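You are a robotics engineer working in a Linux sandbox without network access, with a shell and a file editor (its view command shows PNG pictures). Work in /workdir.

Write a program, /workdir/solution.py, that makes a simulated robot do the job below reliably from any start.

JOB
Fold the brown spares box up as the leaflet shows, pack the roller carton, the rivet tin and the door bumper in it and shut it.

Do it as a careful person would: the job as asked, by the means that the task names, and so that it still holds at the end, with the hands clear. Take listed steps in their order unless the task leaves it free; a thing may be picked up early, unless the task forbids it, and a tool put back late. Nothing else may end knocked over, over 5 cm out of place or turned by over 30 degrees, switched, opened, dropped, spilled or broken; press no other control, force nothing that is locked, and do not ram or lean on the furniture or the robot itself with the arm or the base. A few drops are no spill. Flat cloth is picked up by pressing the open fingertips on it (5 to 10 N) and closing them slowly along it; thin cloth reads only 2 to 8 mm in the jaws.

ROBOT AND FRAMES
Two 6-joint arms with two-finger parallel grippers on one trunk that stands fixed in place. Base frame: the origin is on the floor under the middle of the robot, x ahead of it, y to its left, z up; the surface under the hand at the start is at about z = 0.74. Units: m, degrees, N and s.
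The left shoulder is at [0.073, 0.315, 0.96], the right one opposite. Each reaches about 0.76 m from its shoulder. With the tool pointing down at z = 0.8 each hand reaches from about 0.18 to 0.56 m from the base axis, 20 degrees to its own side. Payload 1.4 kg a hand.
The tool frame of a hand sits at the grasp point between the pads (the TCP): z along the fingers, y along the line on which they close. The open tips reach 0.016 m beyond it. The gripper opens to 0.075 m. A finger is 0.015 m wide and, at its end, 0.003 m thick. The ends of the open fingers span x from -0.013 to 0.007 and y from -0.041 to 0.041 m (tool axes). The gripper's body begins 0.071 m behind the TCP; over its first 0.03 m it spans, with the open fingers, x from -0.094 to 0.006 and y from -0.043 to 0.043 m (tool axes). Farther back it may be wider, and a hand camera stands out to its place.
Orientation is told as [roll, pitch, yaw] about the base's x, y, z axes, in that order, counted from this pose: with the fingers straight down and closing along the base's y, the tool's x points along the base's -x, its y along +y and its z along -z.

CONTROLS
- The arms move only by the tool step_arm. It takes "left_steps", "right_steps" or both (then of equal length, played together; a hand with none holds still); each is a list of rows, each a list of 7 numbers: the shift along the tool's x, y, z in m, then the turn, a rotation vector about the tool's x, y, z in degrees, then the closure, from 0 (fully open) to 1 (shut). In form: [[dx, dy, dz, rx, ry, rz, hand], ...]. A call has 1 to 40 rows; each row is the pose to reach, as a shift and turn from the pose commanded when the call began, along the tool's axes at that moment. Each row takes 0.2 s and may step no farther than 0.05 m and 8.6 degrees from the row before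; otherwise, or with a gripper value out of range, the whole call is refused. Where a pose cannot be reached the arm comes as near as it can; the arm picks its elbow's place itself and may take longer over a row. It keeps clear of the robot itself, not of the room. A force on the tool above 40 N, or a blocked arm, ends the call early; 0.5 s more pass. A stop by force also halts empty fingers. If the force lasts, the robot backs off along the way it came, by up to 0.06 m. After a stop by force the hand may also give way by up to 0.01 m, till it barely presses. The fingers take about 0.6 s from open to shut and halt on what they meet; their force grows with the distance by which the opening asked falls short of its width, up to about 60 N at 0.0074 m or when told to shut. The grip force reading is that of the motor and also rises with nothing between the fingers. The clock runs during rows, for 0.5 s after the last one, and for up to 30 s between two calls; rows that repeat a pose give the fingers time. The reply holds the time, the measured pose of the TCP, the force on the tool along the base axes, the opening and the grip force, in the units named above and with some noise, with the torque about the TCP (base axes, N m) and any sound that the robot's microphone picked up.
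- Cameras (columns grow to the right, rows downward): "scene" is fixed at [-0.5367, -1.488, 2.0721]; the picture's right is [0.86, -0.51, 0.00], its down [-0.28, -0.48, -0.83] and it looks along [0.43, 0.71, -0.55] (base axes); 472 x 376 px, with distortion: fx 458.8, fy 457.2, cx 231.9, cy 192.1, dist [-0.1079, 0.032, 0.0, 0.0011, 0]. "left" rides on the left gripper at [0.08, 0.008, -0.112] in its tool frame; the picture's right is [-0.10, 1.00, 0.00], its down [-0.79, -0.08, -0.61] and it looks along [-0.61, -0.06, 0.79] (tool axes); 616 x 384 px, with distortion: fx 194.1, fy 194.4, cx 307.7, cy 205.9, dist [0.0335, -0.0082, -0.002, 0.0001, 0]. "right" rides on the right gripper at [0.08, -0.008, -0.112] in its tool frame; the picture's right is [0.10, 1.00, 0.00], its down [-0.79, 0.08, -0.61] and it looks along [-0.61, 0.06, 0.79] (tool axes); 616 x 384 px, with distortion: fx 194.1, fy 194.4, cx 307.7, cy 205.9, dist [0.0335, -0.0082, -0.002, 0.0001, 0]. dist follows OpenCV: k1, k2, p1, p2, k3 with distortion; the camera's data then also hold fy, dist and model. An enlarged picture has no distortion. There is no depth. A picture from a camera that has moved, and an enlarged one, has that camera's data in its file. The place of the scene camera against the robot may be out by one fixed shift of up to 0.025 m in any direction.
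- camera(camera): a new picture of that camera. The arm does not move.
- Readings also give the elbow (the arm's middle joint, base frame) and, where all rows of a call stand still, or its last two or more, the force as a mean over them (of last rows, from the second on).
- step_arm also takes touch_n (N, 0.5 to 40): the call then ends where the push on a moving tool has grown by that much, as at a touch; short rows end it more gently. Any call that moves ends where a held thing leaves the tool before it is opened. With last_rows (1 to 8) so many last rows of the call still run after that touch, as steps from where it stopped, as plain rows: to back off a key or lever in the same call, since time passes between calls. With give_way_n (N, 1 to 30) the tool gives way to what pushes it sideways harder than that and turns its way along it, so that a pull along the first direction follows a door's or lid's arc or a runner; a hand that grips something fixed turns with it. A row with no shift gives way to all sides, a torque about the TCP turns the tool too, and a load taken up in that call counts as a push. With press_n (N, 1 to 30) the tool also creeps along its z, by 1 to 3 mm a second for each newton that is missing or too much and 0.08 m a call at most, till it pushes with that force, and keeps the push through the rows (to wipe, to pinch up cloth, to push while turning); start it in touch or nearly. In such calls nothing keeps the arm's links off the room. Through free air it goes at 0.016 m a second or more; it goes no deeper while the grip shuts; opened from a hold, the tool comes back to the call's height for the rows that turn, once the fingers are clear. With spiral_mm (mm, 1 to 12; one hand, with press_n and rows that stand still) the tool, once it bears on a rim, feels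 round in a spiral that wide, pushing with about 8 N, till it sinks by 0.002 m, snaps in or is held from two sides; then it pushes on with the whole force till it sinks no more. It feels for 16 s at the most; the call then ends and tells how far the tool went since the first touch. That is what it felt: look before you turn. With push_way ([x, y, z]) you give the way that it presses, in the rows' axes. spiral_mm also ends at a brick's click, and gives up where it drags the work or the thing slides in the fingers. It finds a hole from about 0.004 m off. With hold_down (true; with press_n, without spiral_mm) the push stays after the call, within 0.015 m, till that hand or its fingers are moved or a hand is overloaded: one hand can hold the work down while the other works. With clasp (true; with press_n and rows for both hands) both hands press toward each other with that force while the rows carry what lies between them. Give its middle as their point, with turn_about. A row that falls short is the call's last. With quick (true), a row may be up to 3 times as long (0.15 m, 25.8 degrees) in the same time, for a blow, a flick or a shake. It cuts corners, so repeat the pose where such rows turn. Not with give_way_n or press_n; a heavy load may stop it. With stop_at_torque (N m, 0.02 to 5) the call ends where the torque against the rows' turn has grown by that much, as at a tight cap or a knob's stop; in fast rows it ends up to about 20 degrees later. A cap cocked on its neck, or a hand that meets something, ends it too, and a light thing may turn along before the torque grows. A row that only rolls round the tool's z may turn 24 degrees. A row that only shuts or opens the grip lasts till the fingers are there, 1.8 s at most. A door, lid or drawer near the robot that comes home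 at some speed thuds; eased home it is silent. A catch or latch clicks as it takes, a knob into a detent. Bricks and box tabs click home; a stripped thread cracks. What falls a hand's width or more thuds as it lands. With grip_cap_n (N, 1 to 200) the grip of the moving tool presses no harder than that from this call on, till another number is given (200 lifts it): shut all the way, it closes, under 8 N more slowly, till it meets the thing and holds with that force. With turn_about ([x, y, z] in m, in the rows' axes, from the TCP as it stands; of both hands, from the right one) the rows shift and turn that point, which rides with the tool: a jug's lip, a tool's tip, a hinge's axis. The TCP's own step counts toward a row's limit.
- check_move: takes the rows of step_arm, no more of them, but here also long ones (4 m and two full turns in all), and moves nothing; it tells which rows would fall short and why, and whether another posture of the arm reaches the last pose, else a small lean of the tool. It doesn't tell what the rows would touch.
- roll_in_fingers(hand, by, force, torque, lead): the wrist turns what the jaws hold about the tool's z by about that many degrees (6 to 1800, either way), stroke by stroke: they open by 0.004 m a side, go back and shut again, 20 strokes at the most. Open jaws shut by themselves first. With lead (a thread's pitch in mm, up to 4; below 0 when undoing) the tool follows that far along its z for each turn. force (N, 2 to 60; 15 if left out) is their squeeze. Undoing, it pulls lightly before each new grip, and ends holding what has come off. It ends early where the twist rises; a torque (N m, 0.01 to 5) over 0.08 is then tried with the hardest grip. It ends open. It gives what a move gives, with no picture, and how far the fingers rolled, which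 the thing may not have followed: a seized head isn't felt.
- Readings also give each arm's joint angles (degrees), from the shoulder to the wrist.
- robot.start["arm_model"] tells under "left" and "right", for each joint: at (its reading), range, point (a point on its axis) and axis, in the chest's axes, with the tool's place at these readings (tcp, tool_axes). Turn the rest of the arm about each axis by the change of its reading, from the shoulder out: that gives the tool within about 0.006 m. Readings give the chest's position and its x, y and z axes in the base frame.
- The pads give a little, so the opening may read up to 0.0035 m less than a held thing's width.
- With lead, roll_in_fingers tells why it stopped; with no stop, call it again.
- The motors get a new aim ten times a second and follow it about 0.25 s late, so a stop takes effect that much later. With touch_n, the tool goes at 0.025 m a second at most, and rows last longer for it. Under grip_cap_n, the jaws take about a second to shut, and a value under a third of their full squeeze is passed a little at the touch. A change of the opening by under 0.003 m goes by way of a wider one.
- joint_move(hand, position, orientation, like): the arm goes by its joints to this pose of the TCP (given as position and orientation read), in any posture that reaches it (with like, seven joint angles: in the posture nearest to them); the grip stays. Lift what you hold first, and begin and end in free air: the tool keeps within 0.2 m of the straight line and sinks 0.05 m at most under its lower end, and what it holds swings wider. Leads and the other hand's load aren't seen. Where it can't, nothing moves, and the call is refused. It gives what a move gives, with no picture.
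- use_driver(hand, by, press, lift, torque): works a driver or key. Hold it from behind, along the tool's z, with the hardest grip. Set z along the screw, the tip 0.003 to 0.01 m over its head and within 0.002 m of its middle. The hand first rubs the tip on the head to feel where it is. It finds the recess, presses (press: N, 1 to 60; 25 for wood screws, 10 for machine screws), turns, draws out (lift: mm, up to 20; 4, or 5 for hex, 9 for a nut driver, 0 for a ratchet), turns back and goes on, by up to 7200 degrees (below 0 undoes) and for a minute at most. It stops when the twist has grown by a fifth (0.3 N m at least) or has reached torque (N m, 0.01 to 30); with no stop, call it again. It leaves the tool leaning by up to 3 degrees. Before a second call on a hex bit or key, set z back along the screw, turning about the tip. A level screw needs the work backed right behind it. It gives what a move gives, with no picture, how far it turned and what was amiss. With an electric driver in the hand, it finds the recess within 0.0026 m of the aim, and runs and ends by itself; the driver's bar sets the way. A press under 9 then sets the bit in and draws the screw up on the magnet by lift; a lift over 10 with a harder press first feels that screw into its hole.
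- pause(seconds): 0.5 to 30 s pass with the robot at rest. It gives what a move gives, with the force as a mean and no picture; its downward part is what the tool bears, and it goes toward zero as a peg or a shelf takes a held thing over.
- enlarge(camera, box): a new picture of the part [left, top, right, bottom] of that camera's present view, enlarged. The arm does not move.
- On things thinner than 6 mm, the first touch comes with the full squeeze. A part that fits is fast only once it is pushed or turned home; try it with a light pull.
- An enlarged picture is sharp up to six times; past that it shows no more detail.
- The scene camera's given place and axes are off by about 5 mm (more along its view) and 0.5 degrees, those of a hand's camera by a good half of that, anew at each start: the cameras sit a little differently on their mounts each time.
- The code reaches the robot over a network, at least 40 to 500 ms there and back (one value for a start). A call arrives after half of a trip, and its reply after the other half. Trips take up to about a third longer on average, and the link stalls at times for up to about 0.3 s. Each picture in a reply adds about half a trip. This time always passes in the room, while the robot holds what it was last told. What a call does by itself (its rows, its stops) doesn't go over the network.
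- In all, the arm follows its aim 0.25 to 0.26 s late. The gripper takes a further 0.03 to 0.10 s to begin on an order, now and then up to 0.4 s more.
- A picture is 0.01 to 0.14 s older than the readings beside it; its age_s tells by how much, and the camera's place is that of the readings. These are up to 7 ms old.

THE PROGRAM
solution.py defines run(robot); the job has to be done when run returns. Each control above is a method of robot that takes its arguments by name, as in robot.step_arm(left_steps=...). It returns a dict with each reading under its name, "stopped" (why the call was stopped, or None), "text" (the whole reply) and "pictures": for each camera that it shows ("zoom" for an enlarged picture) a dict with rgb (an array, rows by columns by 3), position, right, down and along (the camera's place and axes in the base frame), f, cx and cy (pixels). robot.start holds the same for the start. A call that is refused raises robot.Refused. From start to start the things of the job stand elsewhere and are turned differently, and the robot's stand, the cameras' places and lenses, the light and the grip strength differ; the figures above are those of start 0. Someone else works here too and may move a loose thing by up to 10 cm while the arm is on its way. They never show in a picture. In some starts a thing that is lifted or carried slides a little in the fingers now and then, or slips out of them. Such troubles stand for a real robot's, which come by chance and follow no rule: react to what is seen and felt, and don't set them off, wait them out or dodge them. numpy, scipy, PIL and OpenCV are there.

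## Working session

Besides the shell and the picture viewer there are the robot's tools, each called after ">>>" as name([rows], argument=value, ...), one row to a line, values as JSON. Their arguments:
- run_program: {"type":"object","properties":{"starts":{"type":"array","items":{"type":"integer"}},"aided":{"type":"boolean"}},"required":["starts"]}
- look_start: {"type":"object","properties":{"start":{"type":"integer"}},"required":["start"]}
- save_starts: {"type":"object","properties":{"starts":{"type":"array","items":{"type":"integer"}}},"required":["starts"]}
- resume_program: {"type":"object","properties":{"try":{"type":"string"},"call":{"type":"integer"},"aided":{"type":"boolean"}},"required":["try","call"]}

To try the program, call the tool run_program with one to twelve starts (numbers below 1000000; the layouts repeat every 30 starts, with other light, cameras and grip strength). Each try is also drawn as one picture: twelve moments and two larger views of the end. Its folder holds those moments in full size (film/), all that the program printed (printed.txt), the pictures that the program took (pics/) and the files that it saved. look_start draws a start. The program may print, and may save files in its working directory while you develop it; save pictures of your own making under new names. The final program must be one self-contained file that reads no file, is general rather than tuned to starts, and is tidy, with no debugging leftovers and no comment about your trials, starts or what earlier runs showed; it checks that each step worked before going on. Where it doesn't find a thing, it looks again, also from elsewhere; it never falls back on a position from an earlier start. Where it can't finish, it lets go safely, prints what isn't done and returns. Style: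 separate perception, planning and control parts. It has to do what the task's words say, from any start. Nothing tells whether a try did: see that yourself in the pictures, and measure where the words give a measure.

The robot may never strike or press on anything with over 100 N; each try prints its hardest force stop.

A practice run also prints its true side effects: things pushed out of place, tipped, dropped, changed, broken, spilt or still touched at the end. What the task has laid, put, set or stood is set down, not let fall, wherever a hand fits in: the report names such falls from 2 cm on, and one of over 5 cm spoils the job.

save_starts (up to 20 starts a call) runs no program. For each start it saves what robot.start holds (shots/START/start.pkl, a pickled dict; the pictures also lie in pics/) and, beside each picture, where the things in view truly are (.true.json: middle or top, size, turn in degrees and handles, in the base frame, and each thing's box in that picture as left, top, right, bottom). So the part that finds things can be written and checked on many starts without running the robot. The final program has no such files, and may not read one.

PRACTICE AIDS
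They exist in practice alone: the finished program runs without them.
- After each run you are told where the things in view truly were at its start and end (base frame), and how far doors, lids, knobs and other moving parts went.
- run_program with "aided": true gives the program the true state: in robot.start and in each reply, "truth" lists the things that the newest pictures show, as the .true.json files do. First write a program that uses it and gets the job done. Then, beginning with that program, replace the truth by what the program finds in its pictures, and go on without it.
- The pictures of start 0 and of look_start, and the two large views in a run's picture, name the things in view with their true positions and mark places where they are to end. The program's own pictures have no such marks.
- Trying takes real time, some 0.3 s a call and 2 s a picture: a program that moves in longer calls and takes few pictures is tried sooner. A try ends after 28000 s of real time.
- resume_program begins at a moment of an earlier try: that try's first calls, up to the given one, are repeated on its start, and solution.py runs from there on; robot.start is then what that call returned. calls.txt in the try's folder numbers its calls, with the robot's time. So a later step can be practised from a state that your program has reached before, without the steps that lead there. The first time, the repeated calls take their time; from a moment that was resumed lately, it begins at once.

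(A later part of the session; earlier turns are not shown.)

```bash
cd /workdir && cat src/f_task.py
```

```text
from e_control import *  # build: drop
from contextlib import suppress
from functools import partial

# ======================================================================================
# The task: looking around
# ======================================================================================

# Places and attitudes from which the left hand looks; the right one uses their mirror images.
HIGH_LOOKS = [((0.31, 0.33, 1.0), (10, 12, 0)), ((0.34, 0.17, 0.99), (-50, 0, 0))]
FURTHER_LOOKS = [((0.3, 0.13, 0.97), (0, 0, 0)), ((0.42, 0.45, 0.98), (40, 0, 0)),
                 ((0.45, 0.2, 0.98), (0, 0, 0)), ((0.3, 0.25, 0.98), (60, 10, 0))]
LOW_LOOKS = [((0.33, 0.1, 0.93), (0, 0, 0)), ((0.36, 0.07, 0.86), (-90, 0, 15)),
             ((0.42, 0.02, 0.85), (-130, 0, 15)), ((0.33, -0.03, 0.83), (-20, -20, 20)),
             ((0.28, 0.07, 0.81), (-60, 5, 0))]


class Scout:
    """Takes the pictures that keep the world up to date."""

    def __init__(self, rig):
        self.rig, self.world = rig, rig.world

    def _views_from(self, looks, hands=HANDS):
        """Pictures from those of the looks for which there is room."""
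        def job(hand, place, liked):
            side = np.sign(ARM_BASE[hand][1])
            there = inverse(self.world.box) @ pose(np.multiply(place, [1, side, 1]))
            return Job(hand, lambda turn: [[Step(there @ pose(rotation=turn), FULL_OPENING)]],
                       attitudes(np.multiply(liked, [side, 1, side])))

        for look in looks:
            with suppress(Trouble):
                self.rig.get_ready(*(job(hand, *look) for hand in hands))
                yield from [self.rig.view(hand) for hand in hands]

    def get_bearings(self):
        """Find the cameras' mounts, the blank, the table, the arms' errors and the things."""
        world, rig = self.world, self.rig
        views = [rig.view(hand, rig.robot.start) for hand in HANDS]
        told = {view.hand: inverse(rig.arms[view.hand].reading) @ view.told for view in views}
        views += self._views_from(HIGH_LOOKS)
        for hand in HANDS:
            mounts = [find_mount(view, told[hand]) for view in views if view.hand == hand]
            world.mount[hand] = max(mounts, key=lambda mount: mount[1])[0]
        if not fit_blank(world, views):
            views += self._views_from(FURTHER_LOOKS)
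            if not fit_blank(world, views):
                raise Trouble("the flat box is not in sight")
        world.room = Room(world, views)
        self._note_things(views, world.things)
        for hand in HANDS:
            for view in self._views_from(LOW_LOOKS, [hand]):
                world.observe(view)
        world.room = Room(world, views)
        self.survey()

    def _note_things(self, views, things):
        """Take each thing's place from its best sighting. Gives those that were not seen."""
        canvases, unseen = [self.world.canvas(view) for view in views], []
        for thing in things:
            seen = [sighting for canvas in canvases for sighting in sightings(self.world, canvas, thing)]
            if seen:
                best = max(seen, key=lambda sighting: sighting.merit)
                thing.frame, thing.size = best.frame, best.size
                self.rig.robot.sighted(thing, best)  # build: drop
            else:
                unseen.append(thing)
        return unseen

    def survey(self, *creases):
        """Look for the box and all things from above."""
        views = list(self._views_from(HIGH_LOOKS))
        if not fit_box(self.world, views[::-1], creases, spread=0.07):
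            raise Trouble("the box cannot be made out")
        unseen = self._note_things(views, [thing for thing in self.world.things if not thing.packed])
        for look in FURTHER_LOOKS:
            unseen = unseen and self._note_things(list(self._views_from([look])), unseen)
        for thing in unseen:
            thing.frame = None

    def inspect(self, *creases):
        """See where the box lies and how these creases stand. Surprises are checked from above."""
        expected = self.world.angles
        found = fit_box(self.world, [self.rig.view(hand) for hand in HANDS], creases)
        if not found or any(abs(self.world.angles[crease] - expected[crease]) > 14 for crease in creases):
            self.survey(*creases)

    def aim(self, *hands):
        """Just before a touch: see exactly how the box lies against these hands."""
        self.world.loosen_box(2 * MM, 0.7)
        for hand in hands:
            agreeing = self.world.observe(self.rig.view(hand))
            if agreeing is not None and agreeing < 0.45:
                raise Trouble("the box is not as it was")

    def aim_at(self, hand, thing):
        """Just before a grasp: see exactly where the thing lies."""
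        view = self.rig.view(hand)
        self.world.observe(view)
        if self._note_things([view], [thing]):
            raise Trouble(f"the {thing.name} is not where it was")


# ======================================================================================
# The task: moving and packing things
# ======================================================================================


class Worker:
    """Tries a piece of work until the pictures show it done."""

    def __init__(self, scout):
        self.scout, self.rig, self.world = scout, scout.rig, scout.world
        self.left, self.right = self.rig.arms.values()

    def insist(self, what, attempt, done, creases=(), tries=4):
        for _ in range(tries):
            if done():
                return
            try:
                self.rig.robot.mark(what)  # build: drop
                attempt()
            except Trouble as trouble:
                print(f"{what}: {trouble}")
                self.rig.let_go()
                self.scout.survey(*creases)
        if not done():
            raise Trouble(f"{what} did not work")

    def workplace(self, station):
        x, y, spare = station
        return pose([min(x, self.world.room.foot - spare), y, TABLE_Z])


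# Where the hands reach each part of the box best: its x and y, and the room it needs ahead.
TRAY, NEAR_SIDE = (0.362, -0.02, 0.18), (0.387, -0.02, 0.15)
LID, NEAR_WING = (0.372, 0.075, 0.18), (0.383, 0.075, 0.15)


class Packer(Worker):

    def make_room(self):
        """Set each thing down near the left hand and out of the way of the folding."""
        workplace = self.workplace(TRAY)

        def aside(thing):
            return (thing.frame is not None and from_left_arm(thing.frame) < 0.55
                    and work_zone_gaps(self.world.box, workplace, thing.balls(thing.frame)).min() > 4 * MM)

        def set_aside(thing):
            self._move(thing, lambda: [("left", parking_places(self.world, thing, workplace)),
                                       ("right", handover_places(self.world))])

        for thing in self.world.things:
            self.insist(f"moving the {thing.name} aside", partial(set_aside, thing), partial(aside, thing), tries=7)

    def pack(self, thing):
        def ways():
            slots = packing_places(self.world, thing)
            return [("left", slots), ("left", parking_places(self.world, thing, self.world.box)),
                    ("right", slots)]

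        def packed():
            thing.packed = thing.frame is not None and thing.in_slot(self.world.box)
            return thing.packed

        self.insist(f"packing the {thing.name}", lambda: self._move(thing, ways), packed, tries=7)

    def _move(self, thing, ways):
        """Take a thing away in the first of the ways (hand, goals) for which there is room."""
        if thing.frame is None:
            raise Trouble("it is not in sight")
        for number, (hand, goals) in enumerate(ways()):
            try:
                move = plan_carry(self.world, hand, thing, goals)
            except Trouble:
                continue
            for _ in range(4):
                self.rig.stand_by(**{hand: move})
                before = move[0][0].within(self.world.box).tool
                self.scout.aim_at(hand, thing)
                move = plan_carry(self.world, hand, thing, ways()[number][1], like=before)
                shift, turn = difference(before, self.world.box @ move[0][0].tool)
                if shift < 12 * MM and turn < 15:
                    return self._carry(hand, thing, move)
        raise Trouble("no hand can take it")

    def _carry(self, hand, thing, move):
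        above, take, across, lower, leave = move
        arm, rig = self.rig.arms[hand], self.rig
        arm.squeeze = 25
        rig.follow(**{hand: above + take}).play(carrying=True)
        if np.abs(thing.size - 1 * MM - arm.opening).min() > 6 * MM:
            raise Trouble("the grip missed")
        try:
            rig.follow(**{hand: across + lower}).play(carrying=True)
        except Trouble:
            if arm.opening > 15 * MM:
                rig.set_down(arm)
            raise
        rig.follow(**{hand: leave}).play()
        self.scout.aim_at(hand, thing)


# ======================================================================================
# The task: folding and shutting the box
# ======================================================================================


class Edge:
    """How an outer panel is folded: pinched up by one hand, then pushed over while the other holds."""

    def __init__(self, hand, station, pinch, push=None, holder=None, enough=None):
        self.hand, self.station, self.enough = hand, station, enough
        self.pinch, self.push, self.holder = pinch, push, holder


# pinch: attitude, angle, place along the crease; push: the same and the force; holder: attitude, spot
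EDGES = {
    "inner": Edge("left", TRAY, ((0, -3, 0), 44, 0)),
    "side-": Edge("left", NEAR_SIDE, ((-90, 0, 10), 30, 30), ((-85, 10, 28), 140, 15, 4), ((10, -3, -18), (30, -55)), 73),
    "side+": Edge("right", TRAY, ((90, 0, -6), 29, -30), ((75, -8, -25), 140, 5, 4), ((-90, -18, 8), (-55, 35)), 73),
    "wing+": Edge("right", LID, ((90, 0, -5), 32, -16), ((72, -6, -30), 154, -10, 3.6), ((-115, -15, 5), (-50, -165)), 85),
    "wing-": Edge("right", NEAR_WING, ((90, 0, -10), 32, -16), ((78, 8, -35), 154, -25, 3.6), ((0, -5, 12), (20, -145)), 85),
    "flap": Edge("right", LID, ((0, -3, 0), 34, 0), ((0, -5, -42), 118, 0, 4.2), ((0, -15, 15), (0, -170)), 58),
}
FRONT, BACK = ("front", "top", "inner"), ("back", "lid", "flap")
LOCKED = {"front": 90, "top": 80, "inner": 99, "side+": 88, "side-": 88, "front ear+": 90, "front ear-": 90}


class Folder(Worker):

    def __init__(self, scout, packer):
        super().__init__(scout)
        self.packer, self.pinched = packer, set()

    def _begin(self, *jobs):
        moves = self.rig.get_ready(*jobs)
        self.scout.aim(*(job.hand for job in jobs))
        return moves

    def _holder(self, worker, liked, spot, weight=18):
        return Job(other_hand(worker), partial(hold, spot, weight), attitudes(liked))

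    def bring_box(self, station):
        """Slide the box to where the hands reach it best."""
        goal = self.workplace(station)

        def there():
            shift, turn = difference(self.world.box, goal)
            return shift < 12 * MM and turn < 4

        def drag():
            if station is TRAY:
                self.packer.make_room()
            flat = self.world.angles["side+"] < 30
            moves = self._begin(self._holder("right", (-60, -10, 15), (0, 95 if flat else 0), 7),
                                self._holder("left", (40, -10, -10), (0, -195), 7))
            self.rig.follow(left=moves[0][1], right=moves[1][1]).play()
            self.rig.slide(self.world.box, goal)
            for arm in (self.left, self.right):
                arm.line(arm.tool).lift(0.07)
            self.rig.play()
            self.scout.inspect()

        self.insist("sliding the box", drag, there)

    def pinch_up(self, crease):
        edge = EDGES[crease]
        arm, (liked, top, along) = self.rig.arms[edge.hand], edge.pinch

        def attempt():
            self.bring_box(edge.station)
            leaning_along = attitudes(liked, (0, *4 * np.abs(PANELS[crease].axis[:2])))
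            (_, lift, leave), = self._begin(Job(edge.hand, partial(pinch, crease, top, along), leaning_along))
            arm.squeeze = 14
            self.rig.follow(**{edge.hand: lift}).play()
            caught = arm.opening > 40 * MM
            self.rig.follow(**{edge.hand: leave}).play()
            if caught:
                self.pinched.add(crease)
                for name in ("top", "inner") if crease == "inner" else (crease,):
                    self.world.expect(name, 7 if crease == "inner" else 12, 4)
                self.scout.aim(edge.hand)

        self.insist(f"lifting the edge of the {crease}", attempt, lambda: crease in self.pinched, [crease])

    def fold_over(self, crease):
        edge = EDGES[crease]
        arm, holder = self.rig.arms[edge.hand], self.rig.arms[other_hand(edge.hand)]
        liked, top, along, force = edge.push

        def attempt():
            self.pinch_up(crease)
            self.bring_box(edge.station)
            pushing_over = partial(push_over, crease, self.world.angles[crease], top, along, force)
            (_, press), (_, over, back) = self._begin(self._holder(edge.hand, *edge.holder),
                                                      Job(edge.hand, pushing_over, attitudes(liked, (10, 10, 10))))
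            self.rig.follow(**{holder.hand: press}).play()
            self.rig.follow(**{edge.hand: over})
            holder.brace(arm.wait(5), 18)
            self.rig.play()
            for seconds in (1.5, 4):
                arm.catch_up().wait(round(seconds / ROW))
                self.rig.play()
            self.rig.follow(**{edge.hand: back})
            holder.brace(arm, 18).lift(0.07)
            self.rig.play()
            self.world.expect(crease, rest_angle(top), 3)
            self.scout.inspect(crease)
            if self.world.angles[crease] < 8:
                self.pinched.discard(crease)

        self.insist(f"folding the {crease}", attempt, lambda: self.world.angles[crease] > edge.enough, [crease])

    def fold_ear(self, side, end):
        crease, hand = ear_name(side, end), HANDS[end < 0]
        top, enough = (135, 70) if end > 0 else (152, 82)

        def attempt():
            self.bring_box(TRAY)
            angles, holder = self.world.angles, self.rig.arms[other_hand(hand)]
            twist = partial(twist_ear, side, end, angles[PANELS[crease].parent], angles[crease], top, 30 * (side < 0))
            (_, press), (_, swing, back) = self._begin(
                self._holder(hand, (10 * end, -10, -15 * end), (0, -165 if end > 0 else 100), 12),
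                Job(hand, twist, attitudes((-90 * side * end, 0, 13 * end), (0, 0, 12))))
            self.rig.follow(**{holder.hand: press}).play()
            self.rig.follow(**{hand: swing + back}).play()
            holder.lift(0.07)
            self.rig.play()
            self.world.expect(crease, rest_angle(top), 3)
            self.world.expect(PANELS[crease].parent, 80, 3)
            self.scout.inspect(crease)

        self.insist(f"folding the {crease}", attempt, lambda: self.world.angles[crease] > enough, [crease])

    def lock_front(self):
        """Raise the front wall and lock the inner wall in its slots."""
        rig, left, right = self.rig, self.left, self.right

        def bearing(side, meanwhile):
            ear, angles = ear_name(side, -1), self.world.angles
            move_for = partial(bear_on_ear, side, angles[PANELS[ear].parent], angles[ear])
            return choose_moves(self.world, Job("right", move_for, (-8, -4, -12, 0, -16, 4, 8)),
                                Job("left", list, [[meanwhile]]))[0]

        def attempt():
            self.bring_box(TRAY)
            floor, front = hold((-10, -35), 16, attitude(0, -12, -22)), roll_front(self.world.angles)
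            far, near = bearing(1, front[1][-1:]), bearing(-1, front[2])
            rig.stand_by(right=floor, left=front)
            self.scout.aim(*HANDS)
            rig.follow(right=floor[1]).play()
            rig.follow(left=front[1])
            right.brace(left, 16)
            rig.play()
            if np.linalg.norm(left.lag) > 12 * MM:
                raise Trouble("the finger slipped on the wall")
            right.lift(0.07, [0, -0.2, 1])
            rig.follow(right=far[0] + far[1] + far[2] + near[1]).play()
            rig.follow(left=front[2])
            right.brace(left, 14)
            rig.play()
            rig.follow(right=near[2] + near[3] + [Step(tip_at((-40, -170, 110), attitude(40, -8, -15)))]).play()
            rig.follow(left=front[3]).play()
            for left.squeeze in (30, 30, 35, 35, 40, 25, 20):
                rig.follow(left=front[4]).play()
                clicked = "click" in rig.text
                if clicked:
                    break
            rig.follow(left=front[5]).play()
            if clicked:
                for crease, angle in LOCKED.items():
                    self.world.expect(crease, angle, 3)
            self.scout.inspect(*FRONT)

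        def locked():
            angles = self.world.angles
            return angles["front"] > 80 and angles["top"] + angles["inner"] > 155

        self.insist("locking the front wall", attempt, locked, FRONT)

    def raise_back(self):
        def attempt():
            angles = self.world.angles
            low = angles["back"] < 14
            if low:
                self.bring_box(LID)
            floor = hold((0, 5), 13, attitude(0, -10, 33))
            _, up, down = back = lift_by_flap(angles) if low else raise_back(angles)
            self.rig.stand_by(left=floor, right=back)
            self.scout.aim(*HANDS)
            self.rig.follow(left=floor[1]).play()
            self.right.squeeze = 20
            self.rig.follow(right=up + down)
            self.left.brace(self.right, 13).lift(0.08)
            self.rig.play()
            for crease, angle in zip(BACK, (20, 2, angles["flap"]) if low else (46, 11, angles["flap"])):
                self.world.expect(crease, angle, 3)
            self.scout.inspect("back", "lid")

        self.insist("raising the back wall", attempt, lambda: self.world.angles["back"] > 36, BACK, tries=6)

    def shut(self):
        rig, world = self.rig, self.world

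        def lid_seen(lid, flap):
            """How far the lid is down from upright, by the front hand's camera."""
            for crease, angle in (("back", 90), ("lid", lid), ("flap", flap)):
                world.expect(crease, angle, 2)
            fit_box(world, [rig.view("left")], ("lid", "flap"))
            return world.angles["back"] + world.angles["lid"] - 90

        def attempt():
            ready, swing = swing_lid(world.angles)
            rig.stand_by(**{hand: [steps] for hand, steps in ready.items()})
            self.scout.aim(*HANDS)
            rig.follow(**swing).play()
            if not 56 < lid_seen(AJAR + 4, world.angles["flap"]) < 71:
                raise Trouble("the lid does not stand ajar")
            rig.follow(**tuck_flap(world.angles)).play()
            if lid_seen(81, 93) + world.angles["flap"] < 160:
                raise Trouble("the flap is not behind the front wall")
            down, away = press_lid()
            rig.follow(**down)
            self.left.wait(40)
            rig.play()
            rig.follow(**away).play()
            for crease, angle in zip(BACK, (88, 93, 86)):
                world.expect(crease, angle, 2)
            self.scout.inspect(*BACK)

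        def is_shut():
            angles = self.world.angles
            return angles["back"] > 80 and angles["back"] + angles["lid"] > 174

        self.insist("shutting the lid", attempt, is_shut, BACK)


def stages(rig):
    """The pieces of the job in their order, each with its name."""
    scout = Scout(rig)
    packer = Packer(scout)
    folder = Folder(scout, packer)
    return [
        ("find the box", scout.get_bearings),
        ("clear room for folding", packer.make_room),
        ("lift the front edge", partial(folder.pinch_up, "inner")),
        *[("fold the sides", partial(folder.fold_over, crease)) for crease in ("side+", "side-")],
        *[("fold the ears", partial(folder.fold_ear, side, end)) for end in (-1, 1) for side in (1, -1)],
        ("lock the front wall", folder.lock_front),
        *[("fold the lid's wings and flap", partial(folder.fold_over, crease))
          for crease in ("wing+", "wing-", "flap")],
        ("raise the back wall", folder.raise_back),
        *[(f"pack the {thing.name}", partial(packer.pack, thing)) for thing in rig.world.things],
        ("shut the box", folder.shut),
    ]


def run(robot):
    rig = Rig(robot, World(things_to_pack()))
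    left_to_do = stages(rig)
    try:
        while left_to_do:
            left_to_do[0][1]()
            left_to_do.pop(0)
        print("The box is folded, packed and shut.")
    except Trouble as trouble:
        print(f"Stopped: {trouble}. Not done: {', '.join(dict(left_to_do))}.")
        rig.let_go()
    with suppress(Trouble):
        rig.stand_by()
```

```bash
cd /workdir && cat src/e_control.py
```

```text
from d_moves import *  # build: drop
import re
from contextlib import suppress

# ======================================================================================
# Control
# ======================================================================================

ROW = 0.2
ROWS_A_CALL = 40
FULL_SQUEEZE = 200
SLIDING_FRICTION = 0.5
CUT_SHORT = r".*(?:out of reach|commanded pose is now).*"


class Arm:
    """Turns true tool poses into rows for one arm, and keeps track of what it was told."""

    def __init__(self, hand, world, reading):
        self.hand, self.world = hand, world
        self.queue = []
        self.closure = 0.0
        self.squeeze = self.told_squeeze = FULL_SQUEEZE
        self.read(reading)
        self.restart()

    def read(self, reading):
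        turn = Rotation.from_euler("xyz", reading[self.hand + "_orientation"], degrees=True)
        self.reading = pose(reading[self.hand + "_position"], turn.as_matrix() @ DOWN)
        self.joints = backward(self.hand, self.reading)
        self.opening = reading[self.hand + "_opening"]
        self.force = np.array(reading[self.hand + "_wrist_force"])

    def restart(self):
        """Take up the command from where the arm stands."""
        self.told, self.aim_joints, self.lead = self.reading, self.joints, np.zeros(6)
        self.push = np.zeros(3)
        self.queue.clear()

    @property
    def strain(self):
        """How far a load holds each joint off its aim."""
        return backward(self.hand, self.told) - self.lead * JOINT_FRICTION - self.joints

    @property
    def links(self):
        """The joint angles behind the gears, which give under a load."""
        return self.joints - self.strain * GEAR_GIVE

    @property
    def exerted(self):
        softness = tip_jacobian(self.hand, self.joints) / JOINT_STIFFNESS[:, None]
        return np.linalg.lstsq(softness, self.strain, rcond=None)[0]

    @property
    def tool(self):
        return self.world.tool(self.hand, self.links)

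    @property
    def lag(self):
        """From the fingertips to where they are meant to be."""
        return apply(self.aim, TIP) - apply(self.tool, TIP)

    @property
    def aim(self):
        return self.world.tool(self.hand, self.aim_joints)

    def _add(self, joints):
        if joint_margin(joints) < -3:
            raise Trouble(f"the {self.hand} arm cannot reach that far")
        self.lead = np.clip(self.lead + (joints - self.aim_joints) / 0.12, -1, 1)
        self.aim_joints = joints
        led = pushing(self.hand, joints, self.push) + self.lead * JOINT_FRICTION
        led = np.clip(led, *(JOINT_LIMITS + [0.5, -0.5]).T)
        last, target = self.queue[-1][0] if self.queue else self.told, forward(self.hand, led)
        count = self._rows(last, target, 0.048, 8.3)
        self.queue += [(blend(last, target, (i + 1) / count), self.closure, self.push)
                       for i in range(count)]

    @staticmethod
    def _rows(a, b, shift, turn):
        change = inverse(a) @ b
        return max(1, int(np.ceil(max(np.linalg.norm(change[:3, 3]) / shift,
                                      np.linalg.norm(rotvec(change)) / turn))))

    def line(self, tool, speed=0.15, push=(0, 0, 0)):
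        """Go straight to a pose; push is the force that the tips are to exert there."""
        start, old, new = self.aim, self.push, np.asarray(push, float)
        count = self._rows(start, pose((new - old) * 2 * MM) @ tool, speed * ROW, 7.0)
        for i in range(count):
            self.push = old + (new - old) * (i + 1) / count
            self._add(self.world.joints_for(self.hand, blend(start, tool, (i + 1) / count)))
        return self

    def swing(self, joints):
        """Go by the joints, through free air."""
        start = self.aim_joints
        count = int(np.abs(joints - start).max() / 7) + 1
        for i in range(count):
            self._add(start + (joints - start) * (i + 1) / count)
        return self

    def follow(self, steps):
        for step in steps:
            self.open(step.opening).line(step.tool, step.speed, step.push).wait(round(step.dwell / ROW))
        return self

    def lift(self, height, way=Z):
        """Stop pushing, then draw back."""
        return self.line(self.aim, 0.1).line(pose(unit(way) * height) @ self.aim, 0.1)

    def catch_up(self):
        """Push a little more or less, so that the fingertips get to where they are meant to be."""
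        way = unit(self.push)
        return self.line(self.aim, 0.03, self.push + way * np.clip(250 * self.lag @ way, -1, 1))

    def brace(self, worker, weight):
        """Keep bearing down, and meet the other hand's queued sideways push row by row."""
        for _, _, push in worker.queue[len(self.queue):]:
            self.push = np.append(-0.3 * push[:2], -weight)
            self._add(self.aim_joints)
        return self

    def wait(self, rows=1):
        for _ in range(rows):
            self._add(self.aim_joints)
        return self

    def open(self, width):
        self.closure = float(np.clip(1 - width / FULL_OPENING, 0, 1))
        return self

    def rows(self, count):
        """The next rows of the queue; the last one is repeated if there are too few."""
        self.queue += self.queue[-1:] * (count - len(self.queue))
        changes = [(inverse(self.told) @ target, closure) for target, closure, _ in self.queue[:count]]
        return [[*map(float, change[:3, 3]), *map(float, rotvec(change)), closure]
                for change, closure in changes]

    def played(self, count):
        self.told, self.queue = self.queue[count - 1][0], self.queue[count:]


class Rig:
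    """The robot: plays what the arms have queued and takes pictures."""

    def __init__(self, robot, world):
        self.robot, self.world = robot, world
        self.arms = {hand: Arm(hand, world, robot.start) for hand in HANDS}
        self.text = ""

    def follow(self, **steps):
        """Queue steps in the box's frame. Two hands keep in step with each other."""
        for pair in zip(*steps.values()):
            arms = [self.arms[hand].follow([step.within(self.world.box)]) for hand, step in zip(steps, pair)]
            for arm in arms:
                arm.wait(max(len(other.queue) for other in arms) - len(arm.queue))
        return self

    def play(self, carrying=False):
        self.text = ""
        while any(arm.queue for arm in self.arms.values()):
            busy = [arm for arm in self.arms.values() if arm.queue]
            count = min(ROWS_A_CALL, max(len(arm.queue) for arm in busy))
            arguments = {arm.hand + "_steps": arm.rows(count) for arm in busy}
            if any(arm.squeeze != arm.told_squeeze for arm in busy):
                arguments["grip_cap_n"] = min(arm.squeeze for arm in busy)
                for arm in busy:
                    arm.squeeze = arm.told_squeeze = arguments["grip_cap_n"]
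            reply = self._call("step_arm", **arguments)
            why = reply["stopped"] or "".join(re.findall(CUT_SHORT, reply["text"]))
            if why and (carrying or "left the tool" not in why):
                for arm in self.arms.values():
                    arm.restart()
                self.retell()
                raise Trouble(f"a move was cut short ({why})")
            for arm in busy:
                arm.played(min(map(int, re.findall(r"row (\d+)", why) + [count])))
            if why:
                print("   resumed after", why)  # build: drop
                self.retell()

    def retell(self):
        """Make sure that the arms' commands are the ones on record. A stop resets both."""
        def tell(arm):
            turn = Rotation.from_matrix(arm.told[:3, :3] @ DOWN).as_euler("xyz", degrees=True)
            return self._call("joint_move", hand=arm.hand, position=arm.told[:3, 3].tolist(),
                              orientation=turn.tolist())

        pressing_first = sorted(self.arms.values(), key=lambda arm: arm.push[2])
        for _ in range(5):
            if not any(tell(arm)["stopped"] for arm in pressing_first):
                return

    def _call(self, control, **arguments):
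        try:
            reply = getattr(self.robot, control)(**arguments)
        except self.robot.Refused as refusal:
            raise Trouble(f"{control} was refused ({refusal})") from refusal
        self.text += reply["text"]
        for arm in self.arms.values():
            arm.read(reply)
        return reply

    def travel(self, **steps):
        """Take one hand or both through free air to the poses of these steps."""
        goals = [(hand, self.world.joints_for(hand, step.tool), step.opening)
                 for hand, step in steps.items()]
        orders = list(itertools.permutations(goals))
        if len(goals) == 2:
            orders += [((b[0], REST[b[0]], b[2]), a, b) for a, b in orders]
        for order in orders:
            ways = self._ways(order)
            if ways:
                for (hand, goal, opening), way in zip(order, ways):
                    arm = self.arms[hand]
                    arm.squeeze = FULL_SQUEEZE
                    if opening < arm.opening - 3 * MM:
                        arm.open(opening).wait(2)
                        self.play()
                    if np.abs(goal - arm.aim_joints).max() > 0.5 or opening > arm.opening + 3 * MM:
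                        for joints in way:
                            arm.open(opening).swing(joints)
                        self.play()
                    if np.abs(arm.strain).max() > 2:
                        print("   strain", arm.strain)  # build: drop
                        self.retell()
                return
        raise Trouble("there is no free way for the hands")

    def _ways(self, order):
        state = {hand: (arm.aim_joints, arm.opening, arm.push) for hand, arm in self.arms.items()}
        ways = []
        for hand, goal, opening in order:
            start, width, _ = state.pop(hand)
            (other, stance), = state.items()
            last = len(ways) == len(order) - 1
            ways.append(find_way(self.world, hand, start, goal, max(width, opening),
                                 Posture(self.world, other, *stance), -4 * MM if last else 12 * MM))
            if ways[-1] is None:
                return None
            state[hand] = (goal, opening, np.zeros(3))
        return ways

    def stand_by(self, **moves):
        """Take the hands to the beginnings of these moves, and out of the way if they have none."""
        self.travel(**{hand: moves[hand][0][0].within(self.world.box) if hand in moves
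                       else Step(self.world.tool(hand, REST[hand]), FULL_OPENING)
                       for hand in sorted(HANDS, key=moves.__contains__)})

    def get_ready(self, *jobs):
        moves = choose_moves(self.world, *jobs)
        self.stand_by(**{job.hand: move for job, move in zip(jobs, moves)})
        return moves

    def slide(self, start, goal):
        """With both hands bearing down on the box, slide it over the table."""
        def tips():
            return [apply(arm.tool, TIP) * [1, 1, 0] for arm in self.arms.values()]

        def span(a, b):
            return pose((a + b) / 2, rot(Z * heading(b - a)))

        def to_go(tool):
            return apply(goal @ tool, TIP) - apply(self.world.box @ tool, TIP)

        held = {arm: inverse(start) @ arm.aim for arm in self.arms.values()}
        grip, (shift, turn) = inverse(span(*tips())) @ start, difference(start, goal)
        for arm, tool in held.items():
            arm.line(arm.aim, 0.02, arm.push - SLIDING_FRICTION * arm.push[2] * unit(to_go(tool)))
        for share in np.linspace(0, 1, int(max(shift / (7 * MM), turn / 2)) + 2)[1:]:
            for arm, tool in held.items():
                arm.line(blend(start, goal, share) @ tool, push=arm.push)
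        for rounds_left in (2, 1, 0):
            self.play()
            self.world.place_box(span(*tips()) @ grip)
            if rounds_left and max(np.linalg.norm(to_go(tool)) for tool in held.values()) > 4 * MM:
                for arm, tool in held.items():
                    arm.line(arm.aim, 0.01, arm.push + np.clip(220 * to_go(tool), -2.5, 2.5))

    def set_down(self, arm):
        """Lower what a hand holds until it rests on something."""
        with suppress(Trouble):
            while arm.opening > 15 * MM and arm.aim[2, 3] > TABLE_Z + 20 * MM and arm.exerted[2] > -4:
                arm.line(pose(-8 * MM * Z) @ arm.aim, 0.02)
                self.play(carrying=True)

    def let_go(self):
        """Open the fingers a little and draw the hands back from whatever they touch."""
        for arm in sorted(self.arms.values(), key=lambda arm: -arm.tool[2, 3]):
            for way in (Z - arm.tool[:3, 2], Z, -arm.tool[:3, 2]):
                with suppress(Trouble):
                    arm.queue.clear()
                    if arm.tool[2, 3] < TABLE_Z + 0.2:
                        arm.open(arm.opening + 15 * MM).line(arm.aim).wait(4).lift(0.08, way)
                        self.play()
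                    break

    def view(self, hand, reply=None):
        picture = (reply or self.robot.camera(camera=hand))["pictures"][hand]
        return View(picture, hand, {arm.hand: (arm.links, arm.opening) for arm in self.arms.values()})
```

```bash
cd /workdir && cat dev.py stub.sh tb.sh lg.sh && cat src/c_things.py && cat src/a_geometry.py
```

```text
"""development harness: runs src/ with logging against the truth"""
import os
os.environ.setdefault('OMP_NUM_THREADS','1');os.environ.setdefault('OPENBLAS_NUM_THREADS','1')
import sys,pickle,time,traceback
sys.path[:0]=['/workdir','/workdir/src']
from f_task import *
import f_task,c_world
cv2.setNumThreads(1)
np.set_printoptions(precision=1,suppress=True,linewidth=170)
TN={'lid flap':'flap','inner wall':'inner','wall top':'top','front wall':'front','back wall':'back','lid':'lid'}
for w,t in(('left','+'),('right','-')):
    TN.update({w+' side':'side'+t,w+' lid wing':'wing'+t,w+' front ear':'front ear'+t,w+' back ear':'back ear'+t})
def true_state(truth,old=None):
    T={t['name'][17:]:t for t in truth if t['name'].startswith('brown')}
    A=dict(old or {});A.update({TN[k]:t['now'] for k,t in T.items() if k in TN});F=fold(A)
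    def known(n):
        p=PANELS[n].parent
        return p=='floor' or (any(TN.get(k)==p for k in T) and known(p))
    a=[apply(F[TN[k]],PANELS[TN[k]].pivot) for k in T if k in TN and known(TN[k])];b=[T[k]['pivot'] for k in T if k in TN and known(TN[k])]
    if '' in T:a.append([0,0,0]);b.append(T['']['centre'])
    if len(a)<2:return None,A
    a=np.array(a)[:,:2]@[1,1j];b=np.array(b)[:,:2]@[1,1j]
    w=((b-b.mean())*np.conj(a-a.mean())).sum();w/=abs(w);c=b.mean()-w*a.mean()
    return pose([c.real,c.imag,.74],rot(Z*np.degrees(np.angle(w)))),A
def log(*a): print(*a,file=open('log.txt','a'))
def ints(v): return ' '.join(str(int(round(x))) for x in v)
class Enough(Exception):pass
class Spy:
    def __init__(s,robot):
        s.robot=robot;s.start=s.last=robot.start;s.Refused=robot.Refused;s.n=s.pics=0;s.count={};s.A={};s.T=None;s.things={};s.gauge=np.eye(4);s.clock=0;s.peek()
    def peek(s):
        B,s.A=true_state(s.last.get('truth',[]),s.A);s.clock=s.last.get('clock',s.clock)
        if B is not None:s.T=B
        s.things.update({t['name']:t for t in s.last.get('truth',[])})
    def mark(s,what):
        s.count[what]=s.count.get(what,0)+1
        if s.count[what]>s.tries+{'sli':12,'mov':2,'rai':1,'pac':1}.get(what[:3],0):raise Enough(what)
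        log(f'# {what} {s.n} t{s.clock:.0f}')
    def err(s):
        if s.T is None:return ''
        D=inverse(s.gauge@s.T)@s.rig.world.box;return f'box {ints(s.T[:2,3]*1000)} {heading(s.T[:,0]):.0f} err {ints(D[:2,3]*1000)} {heading(D[:,0]):.1f}'
    def bad(s,names=()):
        a=s.rig.world.angles;return ' '.join(f'{n}={a[n]:.0f}/{s.A.get(n,-1):.0f}' for n in CREASES if n in names or abs(a[n]-s.A.get(n,a[n]))>5)
    def sighted(s,thing,best):
        t=s.things.get(thing.name);F=inverse(s.gauge)@best.frame
        log(f'   {thing.name} {ints(F[:2,3]*1000)} ov {best.overlap:.2f} sh {best.shown:.2f}{"*"*(best.size is not thing.rests[0])}',t and f'err {ints((F[:2,3]-t["centre"][:2])*1000)} {0 if thing.is_round else wrap(heading(F[:,0])-t.get("yaw",0),180):.0f} z {t["centre"][2]}')
    def __getattr__(s,n):
        def f(**k):
            s.last=getattr(s.robot,n)(**k);s.n+=1;s.pics+=n=='camera';s.peek()
            if n!='camera':
                open('texts.txt','a').write(f'--- {s.n} {n} {s.last.get("stopped")}\n'+s.last['text']+'\n')
                for l in s.last['text'].splitlines():
                    if any(w in l for w in('click','thud','heard','sound')):log('  <<',l[:120],'>>')
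            return s.last
        return f
def instrument(spy):
    rig=spy.rig;w=rig.world;observe=World.observe;fit=f_task.fit_box;call=Rig._call;view=Rig.view
    def view2(s,hand,reply=None):
        v=view(s,hand,reply);v.number=spy.n
        rgb=v.rgb;v.rgb=None;pickle.dump((v,spy.T,spy.A,spy.things,spy.gauge,w),open(f'views/{v.number}{hand[0]*(not v.number)}.pkl','wb'));v.rgb=rgb
        return v
    def observe2(s,v,g=None):
        before=inverse(s.box)@s.tool(v.hand,v.joints);q=observe(s,v,g)
        log(f'   pic {v.number} {v.hand[0]} {q or 0:.2f}/{len(s.last[1])} d {ints((inverse(s.box)@s.tool(v.hand,v.joints)-before)[:3,3]*1000)}');return q
    def fit2(world,views,creases,spread=0.):
        pickle.dump((w,[v.number for v in views],creases,spread,spy.T,spy.A,spy.gauge),open(f'views/fit{spy.n}.pkl','wb'))
        ok=fit(world,views,creases,spread);log('  fit',ok,spy.err(),spy.bad(creases));return ok
    def call2(s,control,**k):
        r=call(s,control,**k)
        if spy.T is not None:
            B=inverse(spy.gauge@spy.T);keep={a:a.told for a in s.arms.values()}
            for h,a in s.arms.items():
                if h+'_steps' in k:a.told=a.queue[len(k[h+'_steps'])-1][0]
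            print(spy.n,*[f'{h[0]} {ints(apply(B@a.tool,TIP)*1000)} op {a.opening*1000:.0f} ln {np.degrees(np.arcsin(-(B@a.tool)[1,2])):.0f} |' for h,a in s.arms.items() if h+'_steps' in k],spy.err(),'|',ints([spy.A.get(n,0) for n in CREASES]),r['stopped'] or '',file=open('trace.txt','a'))
            for a in keep:a.told=keep[a]
        return r
    World.observe,f_task.fit_box,Rig._call,Rig.view=observe2,fit2,call2,view2
    f_task.print=lambda *a:(print(*a),log('!!',*a))
def go(robot,load=None,until=99,script=None,tries=1,chunk=40):
    import e_control;e_control.ROWS_A_CALL=chunk
    os.makedirs('views',exist_ok=True);spy=Spy(robot);rig=spy.rig=Rig(spy,World(things_to_pack()));first=0;spy.tries=tries
    if load:
        rig.world,rig.arms,pinched,first,state=pickle.load(open(f'/workdir/runs/{load}.pkl','rb'));spy.__dict__.update(state)
    todo=stages(rig);folder=todo[-1][1].__self__;instrument(spy)
    if load:folder.pinched=pinched
    if script:return script(rig,folder,spy)
    try:
        for k,(name,f) in list(enumerate(todo))[first:until]:
            pickle.dump((rig.world,rig.arms,folder.pinched,k,{n:spy.__dict__[n] for n in('n','pics','A','T','things','gauge')}),open(f's{k}.pkl','wb'))
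            log(f'## s{k} call {spy.n} cpu {time.process_time():.0f}');f()
            if k==0:
                r=rig.world.room;log('room',ints(np.array([r.near,r.far,r.foot,r.right,r.left,*r.span])*1000))
                if spy.T is not None:spy.gauge=rig.world.box@inverse(spy.T);log('gauge',(rig.world.box-spy.T)[:3,3]*1000,rotvec(spy.gauge))
        print('finished',spy.clock,spy.bad(CREASES))
    except (Trouble,Enough) as t:
        f_task.print('STOPPED at',k,name,t);rig.let_go()
    with suppress(Trouble):rig.stand_by()
def load_view(run,n):
    from PIL import Image
    v,*rest=pickle.load(open(f'/workdir/runs/{run}/views/{n}.pkl','rb'))
    d=f'/workdir/runs/{run}/';ns=sorted(int(f[:-4]) for f in os.listdir(d+'views') if f[:-4].isdigit());fs=sorted(f for f in os.listdir(d+'pics') if f.endswith('png') and f[:3]!='000')
    v.file=d+'pics/'+(fs[ns.index(v.number)-len(ns)] if v.number else f'000_{v.hand}.png')
    v.rgb=cv2.GaussianBlur(np.asarray(Image.open(v.file).convert('RGB'),np.float32),(0,0),.7);return v,*rest
def tips(rig,spy,hand):
    a=rig.arms[hand];T=inverse(spy.gauge@spy.T)@a.tool
    return ' '.join(str(apply(T,TIP+Y*s*a.opening/2)*1000) for s in(-1,1))+f' op {a.opening*1000:.1f} g {spy.last[hand+"_grip_force"]} F {a.exerted}'
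#!/bin/bash
# stub.sh [args of go]  -> dev stub in solution.py
printf "import sys\nsys.path.insert(0,'/workdir')\nfrom dev import go\ndef run(robot): go(robot,$1)\n" > /workdir/solution.py
#!/bin/bash
./tr.sh $1 $2 $3 | sed -E 's/\|[0-9]+ -?[0-9]+ -?[0-9]+ err/|/; s/ op 0//g' | awk -F'|' '{n=split($NF,a," "); r=""; for(i=15;i<=n&&i<17;i++)r=r" "a[i]; $NF=a[4]" "a[5]" "a[6]" w"a[10]" "a[14] r; print}' OFS='|'
#!/bin/bash
# compact log: lg.sh RUN [from-stage [to-stage]] ; V=1 shows good pictures too
sed -n "/^## s${2:-[0-9]*} /,/^## s${3:-99} /p" /workdir/runs/$1/log.txt | { [ -n "$V" ] && cat || grep -vE 'pic .* (0\.[7-9]|1\.0)[0-9]/[0-9]+ d -?[0-5] -?[0-5] -?[0-2]$'; } | sed -E 's/^ +//; s/^pic //; s/ d 0 0 0//; s/ cpu [0-9]+//; s/ the / /g; s/; the commanded.*//; s/fit True //;s/ z 0.75[0-9]?$//' | tr '\n' ';' | sed 's/;## /\n/g'; echo
from c_world import *  # build: drop


class Room:
    """The bounds of the blue table and the place of the leaflet that leans back on it."""

    LEAFLET_LEAN = 20
    CELL = 5 * MM

    def __init__(self, world, views):
        tables, feet = [], []
        for view in views:
            chart = Chart(view, world.camera(view), (0.1, -0.9), (0.8, 1.6), self.CELL)
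            colour = table_colour(chart.rgb[40:90, 100:240][chart.seen[40:90, 100:240]])
            light, tint = chart.rgb.mean(-1) / colour.mean(), warmth(chart.rgb) - warmth(colour)
            table = chart.seen & (np.abs(tint) < 0.035) & (light > 0.55)
            paper = chart.seen & (tint > 0.06) & (brownness(chart.rgb) < 0.4) & (light > 0.9)
            ends = table[:-6] & table[1:-5] & table[2:-4] & paper[4:-2] & paper[5:-1] & paper[6:]
            tables.append(cv2.erode(table.astype(np.uint8), np.ones((3, 3), np.uint8)))
            feet.append(chart.places[3:-3][ends])
        under_box = (np.abs(apply(inverse(world.box), chart.places) + 65 * MM * Y) < mm(150, 270, 9)).all(-1)
        table, xs, ys = np.any(tables, 0) | under_box, chart.places[:, 0, 0], chart.places[0, :, 1]
        self.right, self.left = self._run(ys, table[xs > 0.3].sum(0) > 12)
        self.near, self.far = self._run(xs, (table & ~under_box)[:, (ys > self.right) & (ys < self.left)].sum(1) > 20)
        feet = np.vstack(feet)
        feet = feet[(feet[:, 0] > self.near + 0.25) & (feet[:, 0] < self.far - 0.06)]
        feet = feet[(feet[:, 1] > self.right + 0.04) & (feet[:, 1] < self.left - 0.04)]
        self.foot, self.span = self.far, (self.right, self.left)
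        if len(feet) > 20:
            self.foot = np.percentile(feet[:, 0], 20)
            self.span = np.percentile(feet[np.abs(feet[:, 0] - self.foot) < 0.025, 1], [0.5, 99.5])

    @staticmethod
    def _run(places, covered):
        """The ends of the longest stretch of covered places."""
        if not covered.any():
            raise Trouble("the table is not in sight")
        stretch = np.cumsum(~covered)
        longest = places[covered & (stretch == np.bincount(stretch[covered]).argmax())]
        return longest[0] - Room.CELL, longest[-1] + Room.CELL

    def on_table(self, place, margin):
        return (self.near + margin < place[0] < self.far - margin
                and self.right + margin < place[1] < self.left - margin)

    def gaps(self, balls):
        """To the leaflet, the wall and whatever may stand on the neighbouring tables."""
        x, y, height = balls[:, 0], balls[:, 1], balls[:, 2] - TABLE_Z
        leaflet = np.max([(self.foot - x) * cos(self.LEAFLET_LEAN) + height * sin(self.LEAFLET_LEAN),
                          self.span[0] - y, y - self.span[1]], 0)
        neighbours = np.maximum(np.minimum(self.left - y, y - self.right) + 0.05, height - 0.13)
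        return np.min([leaflet, neighbours, self.far - x], 0) - balls[:, 3]


class Thing:
    """Something to pack. Its frame lies under its middle, with x along its longer side."""

    def __init__(self, name, size, slot, coloured, is_round=False):
        self.name, self.size, self.slot = name, mm(*size), mm(*slot, 0) + Z * BOARD
        self.coloured, self.is_round = coloured, is_round
        self.rests = [self.size] if is_round else [self.size, self.size[[0, 2, 1]]]
        self.frame, self.packed = None, False

    def corners(self, frame, size):
        """The corners of its coloured part; of a tin that is the lid."""
        if self.is_round:
            turns = np.arange(0, 360, 20)
            shape = [(cos(turn) / 2, sin(turn) / 2, z) for turn in turns for z in (0.8, 1)]
        else:
            shape = list(itertools.product((-0.5, 0.5), (-0.5, 0.5), (0, 1)))
        return apply(frame, np.array(shape) * size)

    def balls(self, frame):
        radius = min(self.size) / 2
        spans = [np.linspace(-1, 1, 4) * (side / 2 - 0.7 * radius) for side in self.size[:2]]
        return carried(frame, np.array([[x, y, z, radius] for x in spans[0] for y in spans[1]
                                        for z in {radius, self.size[2] - radius}]))

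    def in_slot(self, box):
        shift, turn = difference(box @ pose(self.slot), self.frame)
        return shift < 12 * MM and (self.is_round or abs(wrap(turn, 180)) < 20)

    def gaps(self, balls):
        block = np.array([[-0.5, -0.5, 0], [0.5, 0.5, 1]]) * self.size
        return gaps_to_block(carried(inverse(self.frame), balls), block)


def blue_or_label(canvas):
    blue = warmth(canvas.rgb) < -0.2
    beside = cv2.dilate(blue.astype(np.uint8), np.ones((61, 61), np.uint8)) > 0
    return [blue | beside & (np.abs(warmth(canvas.rgb)) < 0.045) & (canvas.light > 1.05)]


def red(canvas):
    return [redness(canvas.rgb) > 0.16]


def black(canvas):
    return [(canvas.light < level) & (np.abs(warmth(canvas.rgb)) < 0.12) for level in (0.45, 0.62)]


def things_to_pack():
    return [Thing("roller carton", (75, 48, 22), (-30, 16), blue_or_label),
            Thing("rivet tin", (46, 46, 20), (46, 18), red, is_round=True),
            Thing("door bumper", (60, 26, 21), (0, -35), black)]


class Sighting:
    """Where a thing's shape fits a patch of its colour, and how well."""

    def __init__(self, world, canvas, thing, patch, unknown):
        evidence = np.where(patch, 1, np.where(unknown, 0, -1)).astype(np.float32)
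        middle = canvas.on_level(np.argwhere(patch).mean(0)[::-1], TABLE_Z + 0.7 * min(thing.size))
        ground = world.ground(middle)

        def frame(x):
            return pose([*x[:2], ground], rot(Z * x[2]))

        def fit(size, yaw):
            score, x = climb(lambda x: canvas.total(evidence, [thing.corners(frame(x), size)]),
                             [*middle[:2], yaw], (6 * MM, 6 * MM, 16), 3)
            return score * (1 if size is thing.rests[0] else 0.86), frame(x), size

        fits = [fit(size, yaw) for size in thing.rests for yaw in range(0, 180, 180 if thing.is_round else 60)]
        _, self.frame, self.size = max(fits, key=lambda result: result[0])
        cover = canvas.cover([thing.corners(self.frame, self.size)]) > 0
        self.area = (cover & patch).sum()
        self.overlap = self.area / (cover & ~unknown | patch).sum()
        inside = canvas.view.shows(apply(canvas.back, thing.corners(self.frame, self.size))).mean()
        self.shown = inside * self.area / max(cover.sum(), 1)

    @property
    def merit(self):
        return (self.overlap * self.shown) ** 4 * self.area ** 0.5


def sightings(world, canvas, thing):
    """The places on the table at which this view plainly shows the thing."""
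    walls = canvas.cover([apply(world.box @ frame, PANEL_CORNERS[name])
                          for name, frame in fold(world.angles).items() if raised(name, frame)])
    unknown = ~canvas.open | (walls > 0)
    contours = []
    for mask in thing.coloured(canvas):
        mask = cv2.morphologyEx((mask & canvas.open).astype(np.uint8), cv2.MORPH_CLOSE, np.ones((5, 5), np.uint8))
        contours += cv2.findContours(mask, cv2.RETR_EXTERNAL, cv2.CHAIN_APPROX_NONE)[0]
    for contour in contours:
        middle = canvas.on_level(contour[:, 0].mean(0), TABLE_Z + 0.7 * min(thing.size))
        if cv2.contourArea(contour) < 25 or not world.room.on_table(middle, 0):
            continue
        patch = cv2.drawContours(np.zeros_like(mask), [contour], 0, 1, cv2.FILLED) > 0
        usual = canvas.cover([thing.corners(pose([*middle[:2], TABLE_Z]), thing.rests[0])]).sum()
        if 0.35 * usual < patch.sum() < 2 * usual:
            sighting = Sighting(world, canvas, thing, patch, unknown)
            if sighting.overlap > 0.68 and sighting.shown > 0.55:
                yield sighting
import cv2
import numpy as np
from scipy.spatial.transform import Rotation

# ======================================================================================
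# Geometry: poses are 4 x 4 matrices, lengths in m, angles in degrees
# ======================================================================================

MM = 0.001
X, Y, Z = np.eye(3)
DOWN = np.diag([-1.0, 1.0, -1.0])
HANDS = ("left", "right")
TABLE_Z = 0.74


class Trouble(Exception):
    """A step did not work."""


def unit(v):
    v = np.asarray(v, float)
    return v / np.maximum(np.linalg.norm(v, axis=-1, keepdims=True), 1e-12)


def mm(*values):
    return np.array(values, float) * MM


def sin(degrees):
    return np.sin(np.radians(degrees))


def cos(degrees):
    return np.cos(np.radians(degrees))


def wrap(degrees, period=360.0):
    return (degrees + period / 2) % period - period / 2


def rot(vector):
    """Rotation matrix of a rotation vector in degrees."""
    return cv2.Rodrigues(np.radians(np.asarray(vector, float)))[0]


def rotvec(matrix):
    return Rotation.from_matrix(matrix[:3, :3]).as_rotvec(degrees=True)


def pose(position=(0, 0, 0), rotation=np.eye(3)):
    out = np.eye(4)
    out[:3, :3], out[:3, 3] = rotation, position
    return out


def inverse(frame):
    return pose(-frame[:3, :3].T @ frame[:3, 3], frame[:3, :3].T)


def apply(frame, points):
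    return np.asarray(points) @ frame[:3, :3].T + frame[:3, 3]


def about(point, vector):
    """The motion that turns by a rotation vector about a point."""
    turn = rot(vector)
    return pose(point - turn @ point, turn)


def blend(a, b, share):
    turn = rot(rotvec(inverse(a) @ b) * share)
    return pose(a[:3, 3] + (b[:3, 3] - a[:3, 3]) * share, a[:3, :3] @ turn)


def difference(a, b):
    """How far two poses are apart, and by how much they are turned against each other."""
    return np.linalg.norm((a - b)[:3, 3]), np.linalg.norm(rotvec(inverse(a) @ b))


def other_hand(hand):
    return HANDS[hand == "left"]


def heading(vector):
    return np.degrees(np.arctan2(vector[1], vector[0]))


# ======================================================================================
# Model of the box. Its frame lies on the table under the middle of the floor panel,
# y towards the front wall, z up. Outlines are those of the flat blank, in mm.
# ======================================================================================

BOARD = 2.8 * MM


class Panel:
    """A rigid piece of the blank that hangs on its parent by a crease."""

    def __init__(self, parent, pivot, outward, outline):
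        self.parent = parent
        self.pivot = np.append(mm(*pivot), BOARD / 2)
        self.outward = np.asarray(outward, float)
        self.axis = np.cross(self.outward, Z)
        self.outline = np.array(outline, float) * MM
        if cv2.contourArea(self.outline.astype(np.float32), oriented=True) < 0:
            self.outline = self.outline[::-1]


def _blank():
    def both(half):
        return half + [(-x, y) for x, y in reversed(half)]

    def mirrored(points, sx, sy=1):
        return [(sx * x, sy * y) for x, y in points]

    side = [(91.5, -73), (144, -73), (144, 73), (91.5, 73)]
    ear = [(94.6, 73), (142.4, 73), (142.4, 113.5), (132.5, 133), (94.6, 133)]
    wing = [(87, 136), (95, 137.5), (106, 144), (116, 157), (124, 170), (132, 186),
            (132, 249.5), (87, 267.5)]
    inner = [(88.3, 136.3), (85.5, 186), (68, 186), (67, 189), (35, 189), (34, 186)]
    panels = {
        "floor": Panel(None, (0, 0), Y, both([(91.5, -76.5), (91.5, 76.5)])),
        "front": Panel("floor", (0, 76.5), Y, both([(91, 76.5), (93, 84), (93, 129)])),
        "top": Panel("front", (0, 129), Y, both([(88.5, 129), (88.3, 136.3)])),
        "inner": Panel("top", (0, 136.3), Y, both(inner)),
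        "back": Panel("floor", (0, -76.5), -Y, both([(91.5, -76.5), (91.5, -130)])),
        "lid": Panel("back", (0, -130), -Y, both([(87, -130), (87, -273)])),
        "flap": Panel("lid", (0, -273), -Y, both([(83, -273), (71, -318)])),
    }
    for tag, s in (("+", 1), ("-", -1)):
        panels["side" + tag] = Panel("floor", (s * 91.5, 0), s * X, mirrored(side, s))
        panels["front ear" + tag] = Panel("side" + tag, (s * 118.5, 73), Y, mirrored(ear, s))
        panels["back ear" + tag] = Panel("side" + tag, (s * 118.5, -73), -Y, mirrored(ear, s, -1))
        panels["wing" + tag] = Panel("lid", (s * 87, -201.5), s * X, mirrored(wing, s, -1))
    return panels


PANELS = _blank()
CREASES = [name for name, panel in PANELS.items() if panel.parent]


def fold(angles):
    """For each panel, the motion that takes it from the flat blank to these crease angles."""
    frames = {"floor": np.eye(4)}
    for name in CREASES:
        panel = PANELS[name]
        frames[name] = frames[panel.parent] @ about(panel.pivot, panel.axis * angles.get(name, 0.0))
    return frames


def inside_outline(outline, points):
    x, y = points[:, :1], points[:, 1:2]
    (x0, y0), (x1, y1) = outline.T, np.roll(outline, -1, 0).T
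    crossing = x0 + (y - y0) * (x1 - x0) / np.where(y1 == y0, 1.0, y1 - y0)
    return (((y0 > y) != (y1 > y)) & (x < crossing)).sum(1) % 2 == 1


def first_hit(frames, eye, targets):
    """Where the rays from the eye first meet the board: 1 is at the target, inf is nowhere."""
    nearest = np.full(len(targets), np.inf)
    for name, panel in PANELS.items():
        back = inverse(frames[name])
        start = apply(back, eye)
        ways = apply(back, targets) - start
        share = (BOARD / 2 - start[2]) / np.where(ways[:, 2] == 0, 1e-12, ways[:, 2])
        hit = (share > 0) & inside_outline(panel.outline, start + ways * share[:, None])
        nearest = np.where(hit, np.minimum(nearest, share), nearest)
    return nearest


PANEL_BLOCKS = np.array([[[*panel.outline.min(0), 0], [*panel.outline.max(0), BOARD]]
                         for panel in PANELS.values()])
```

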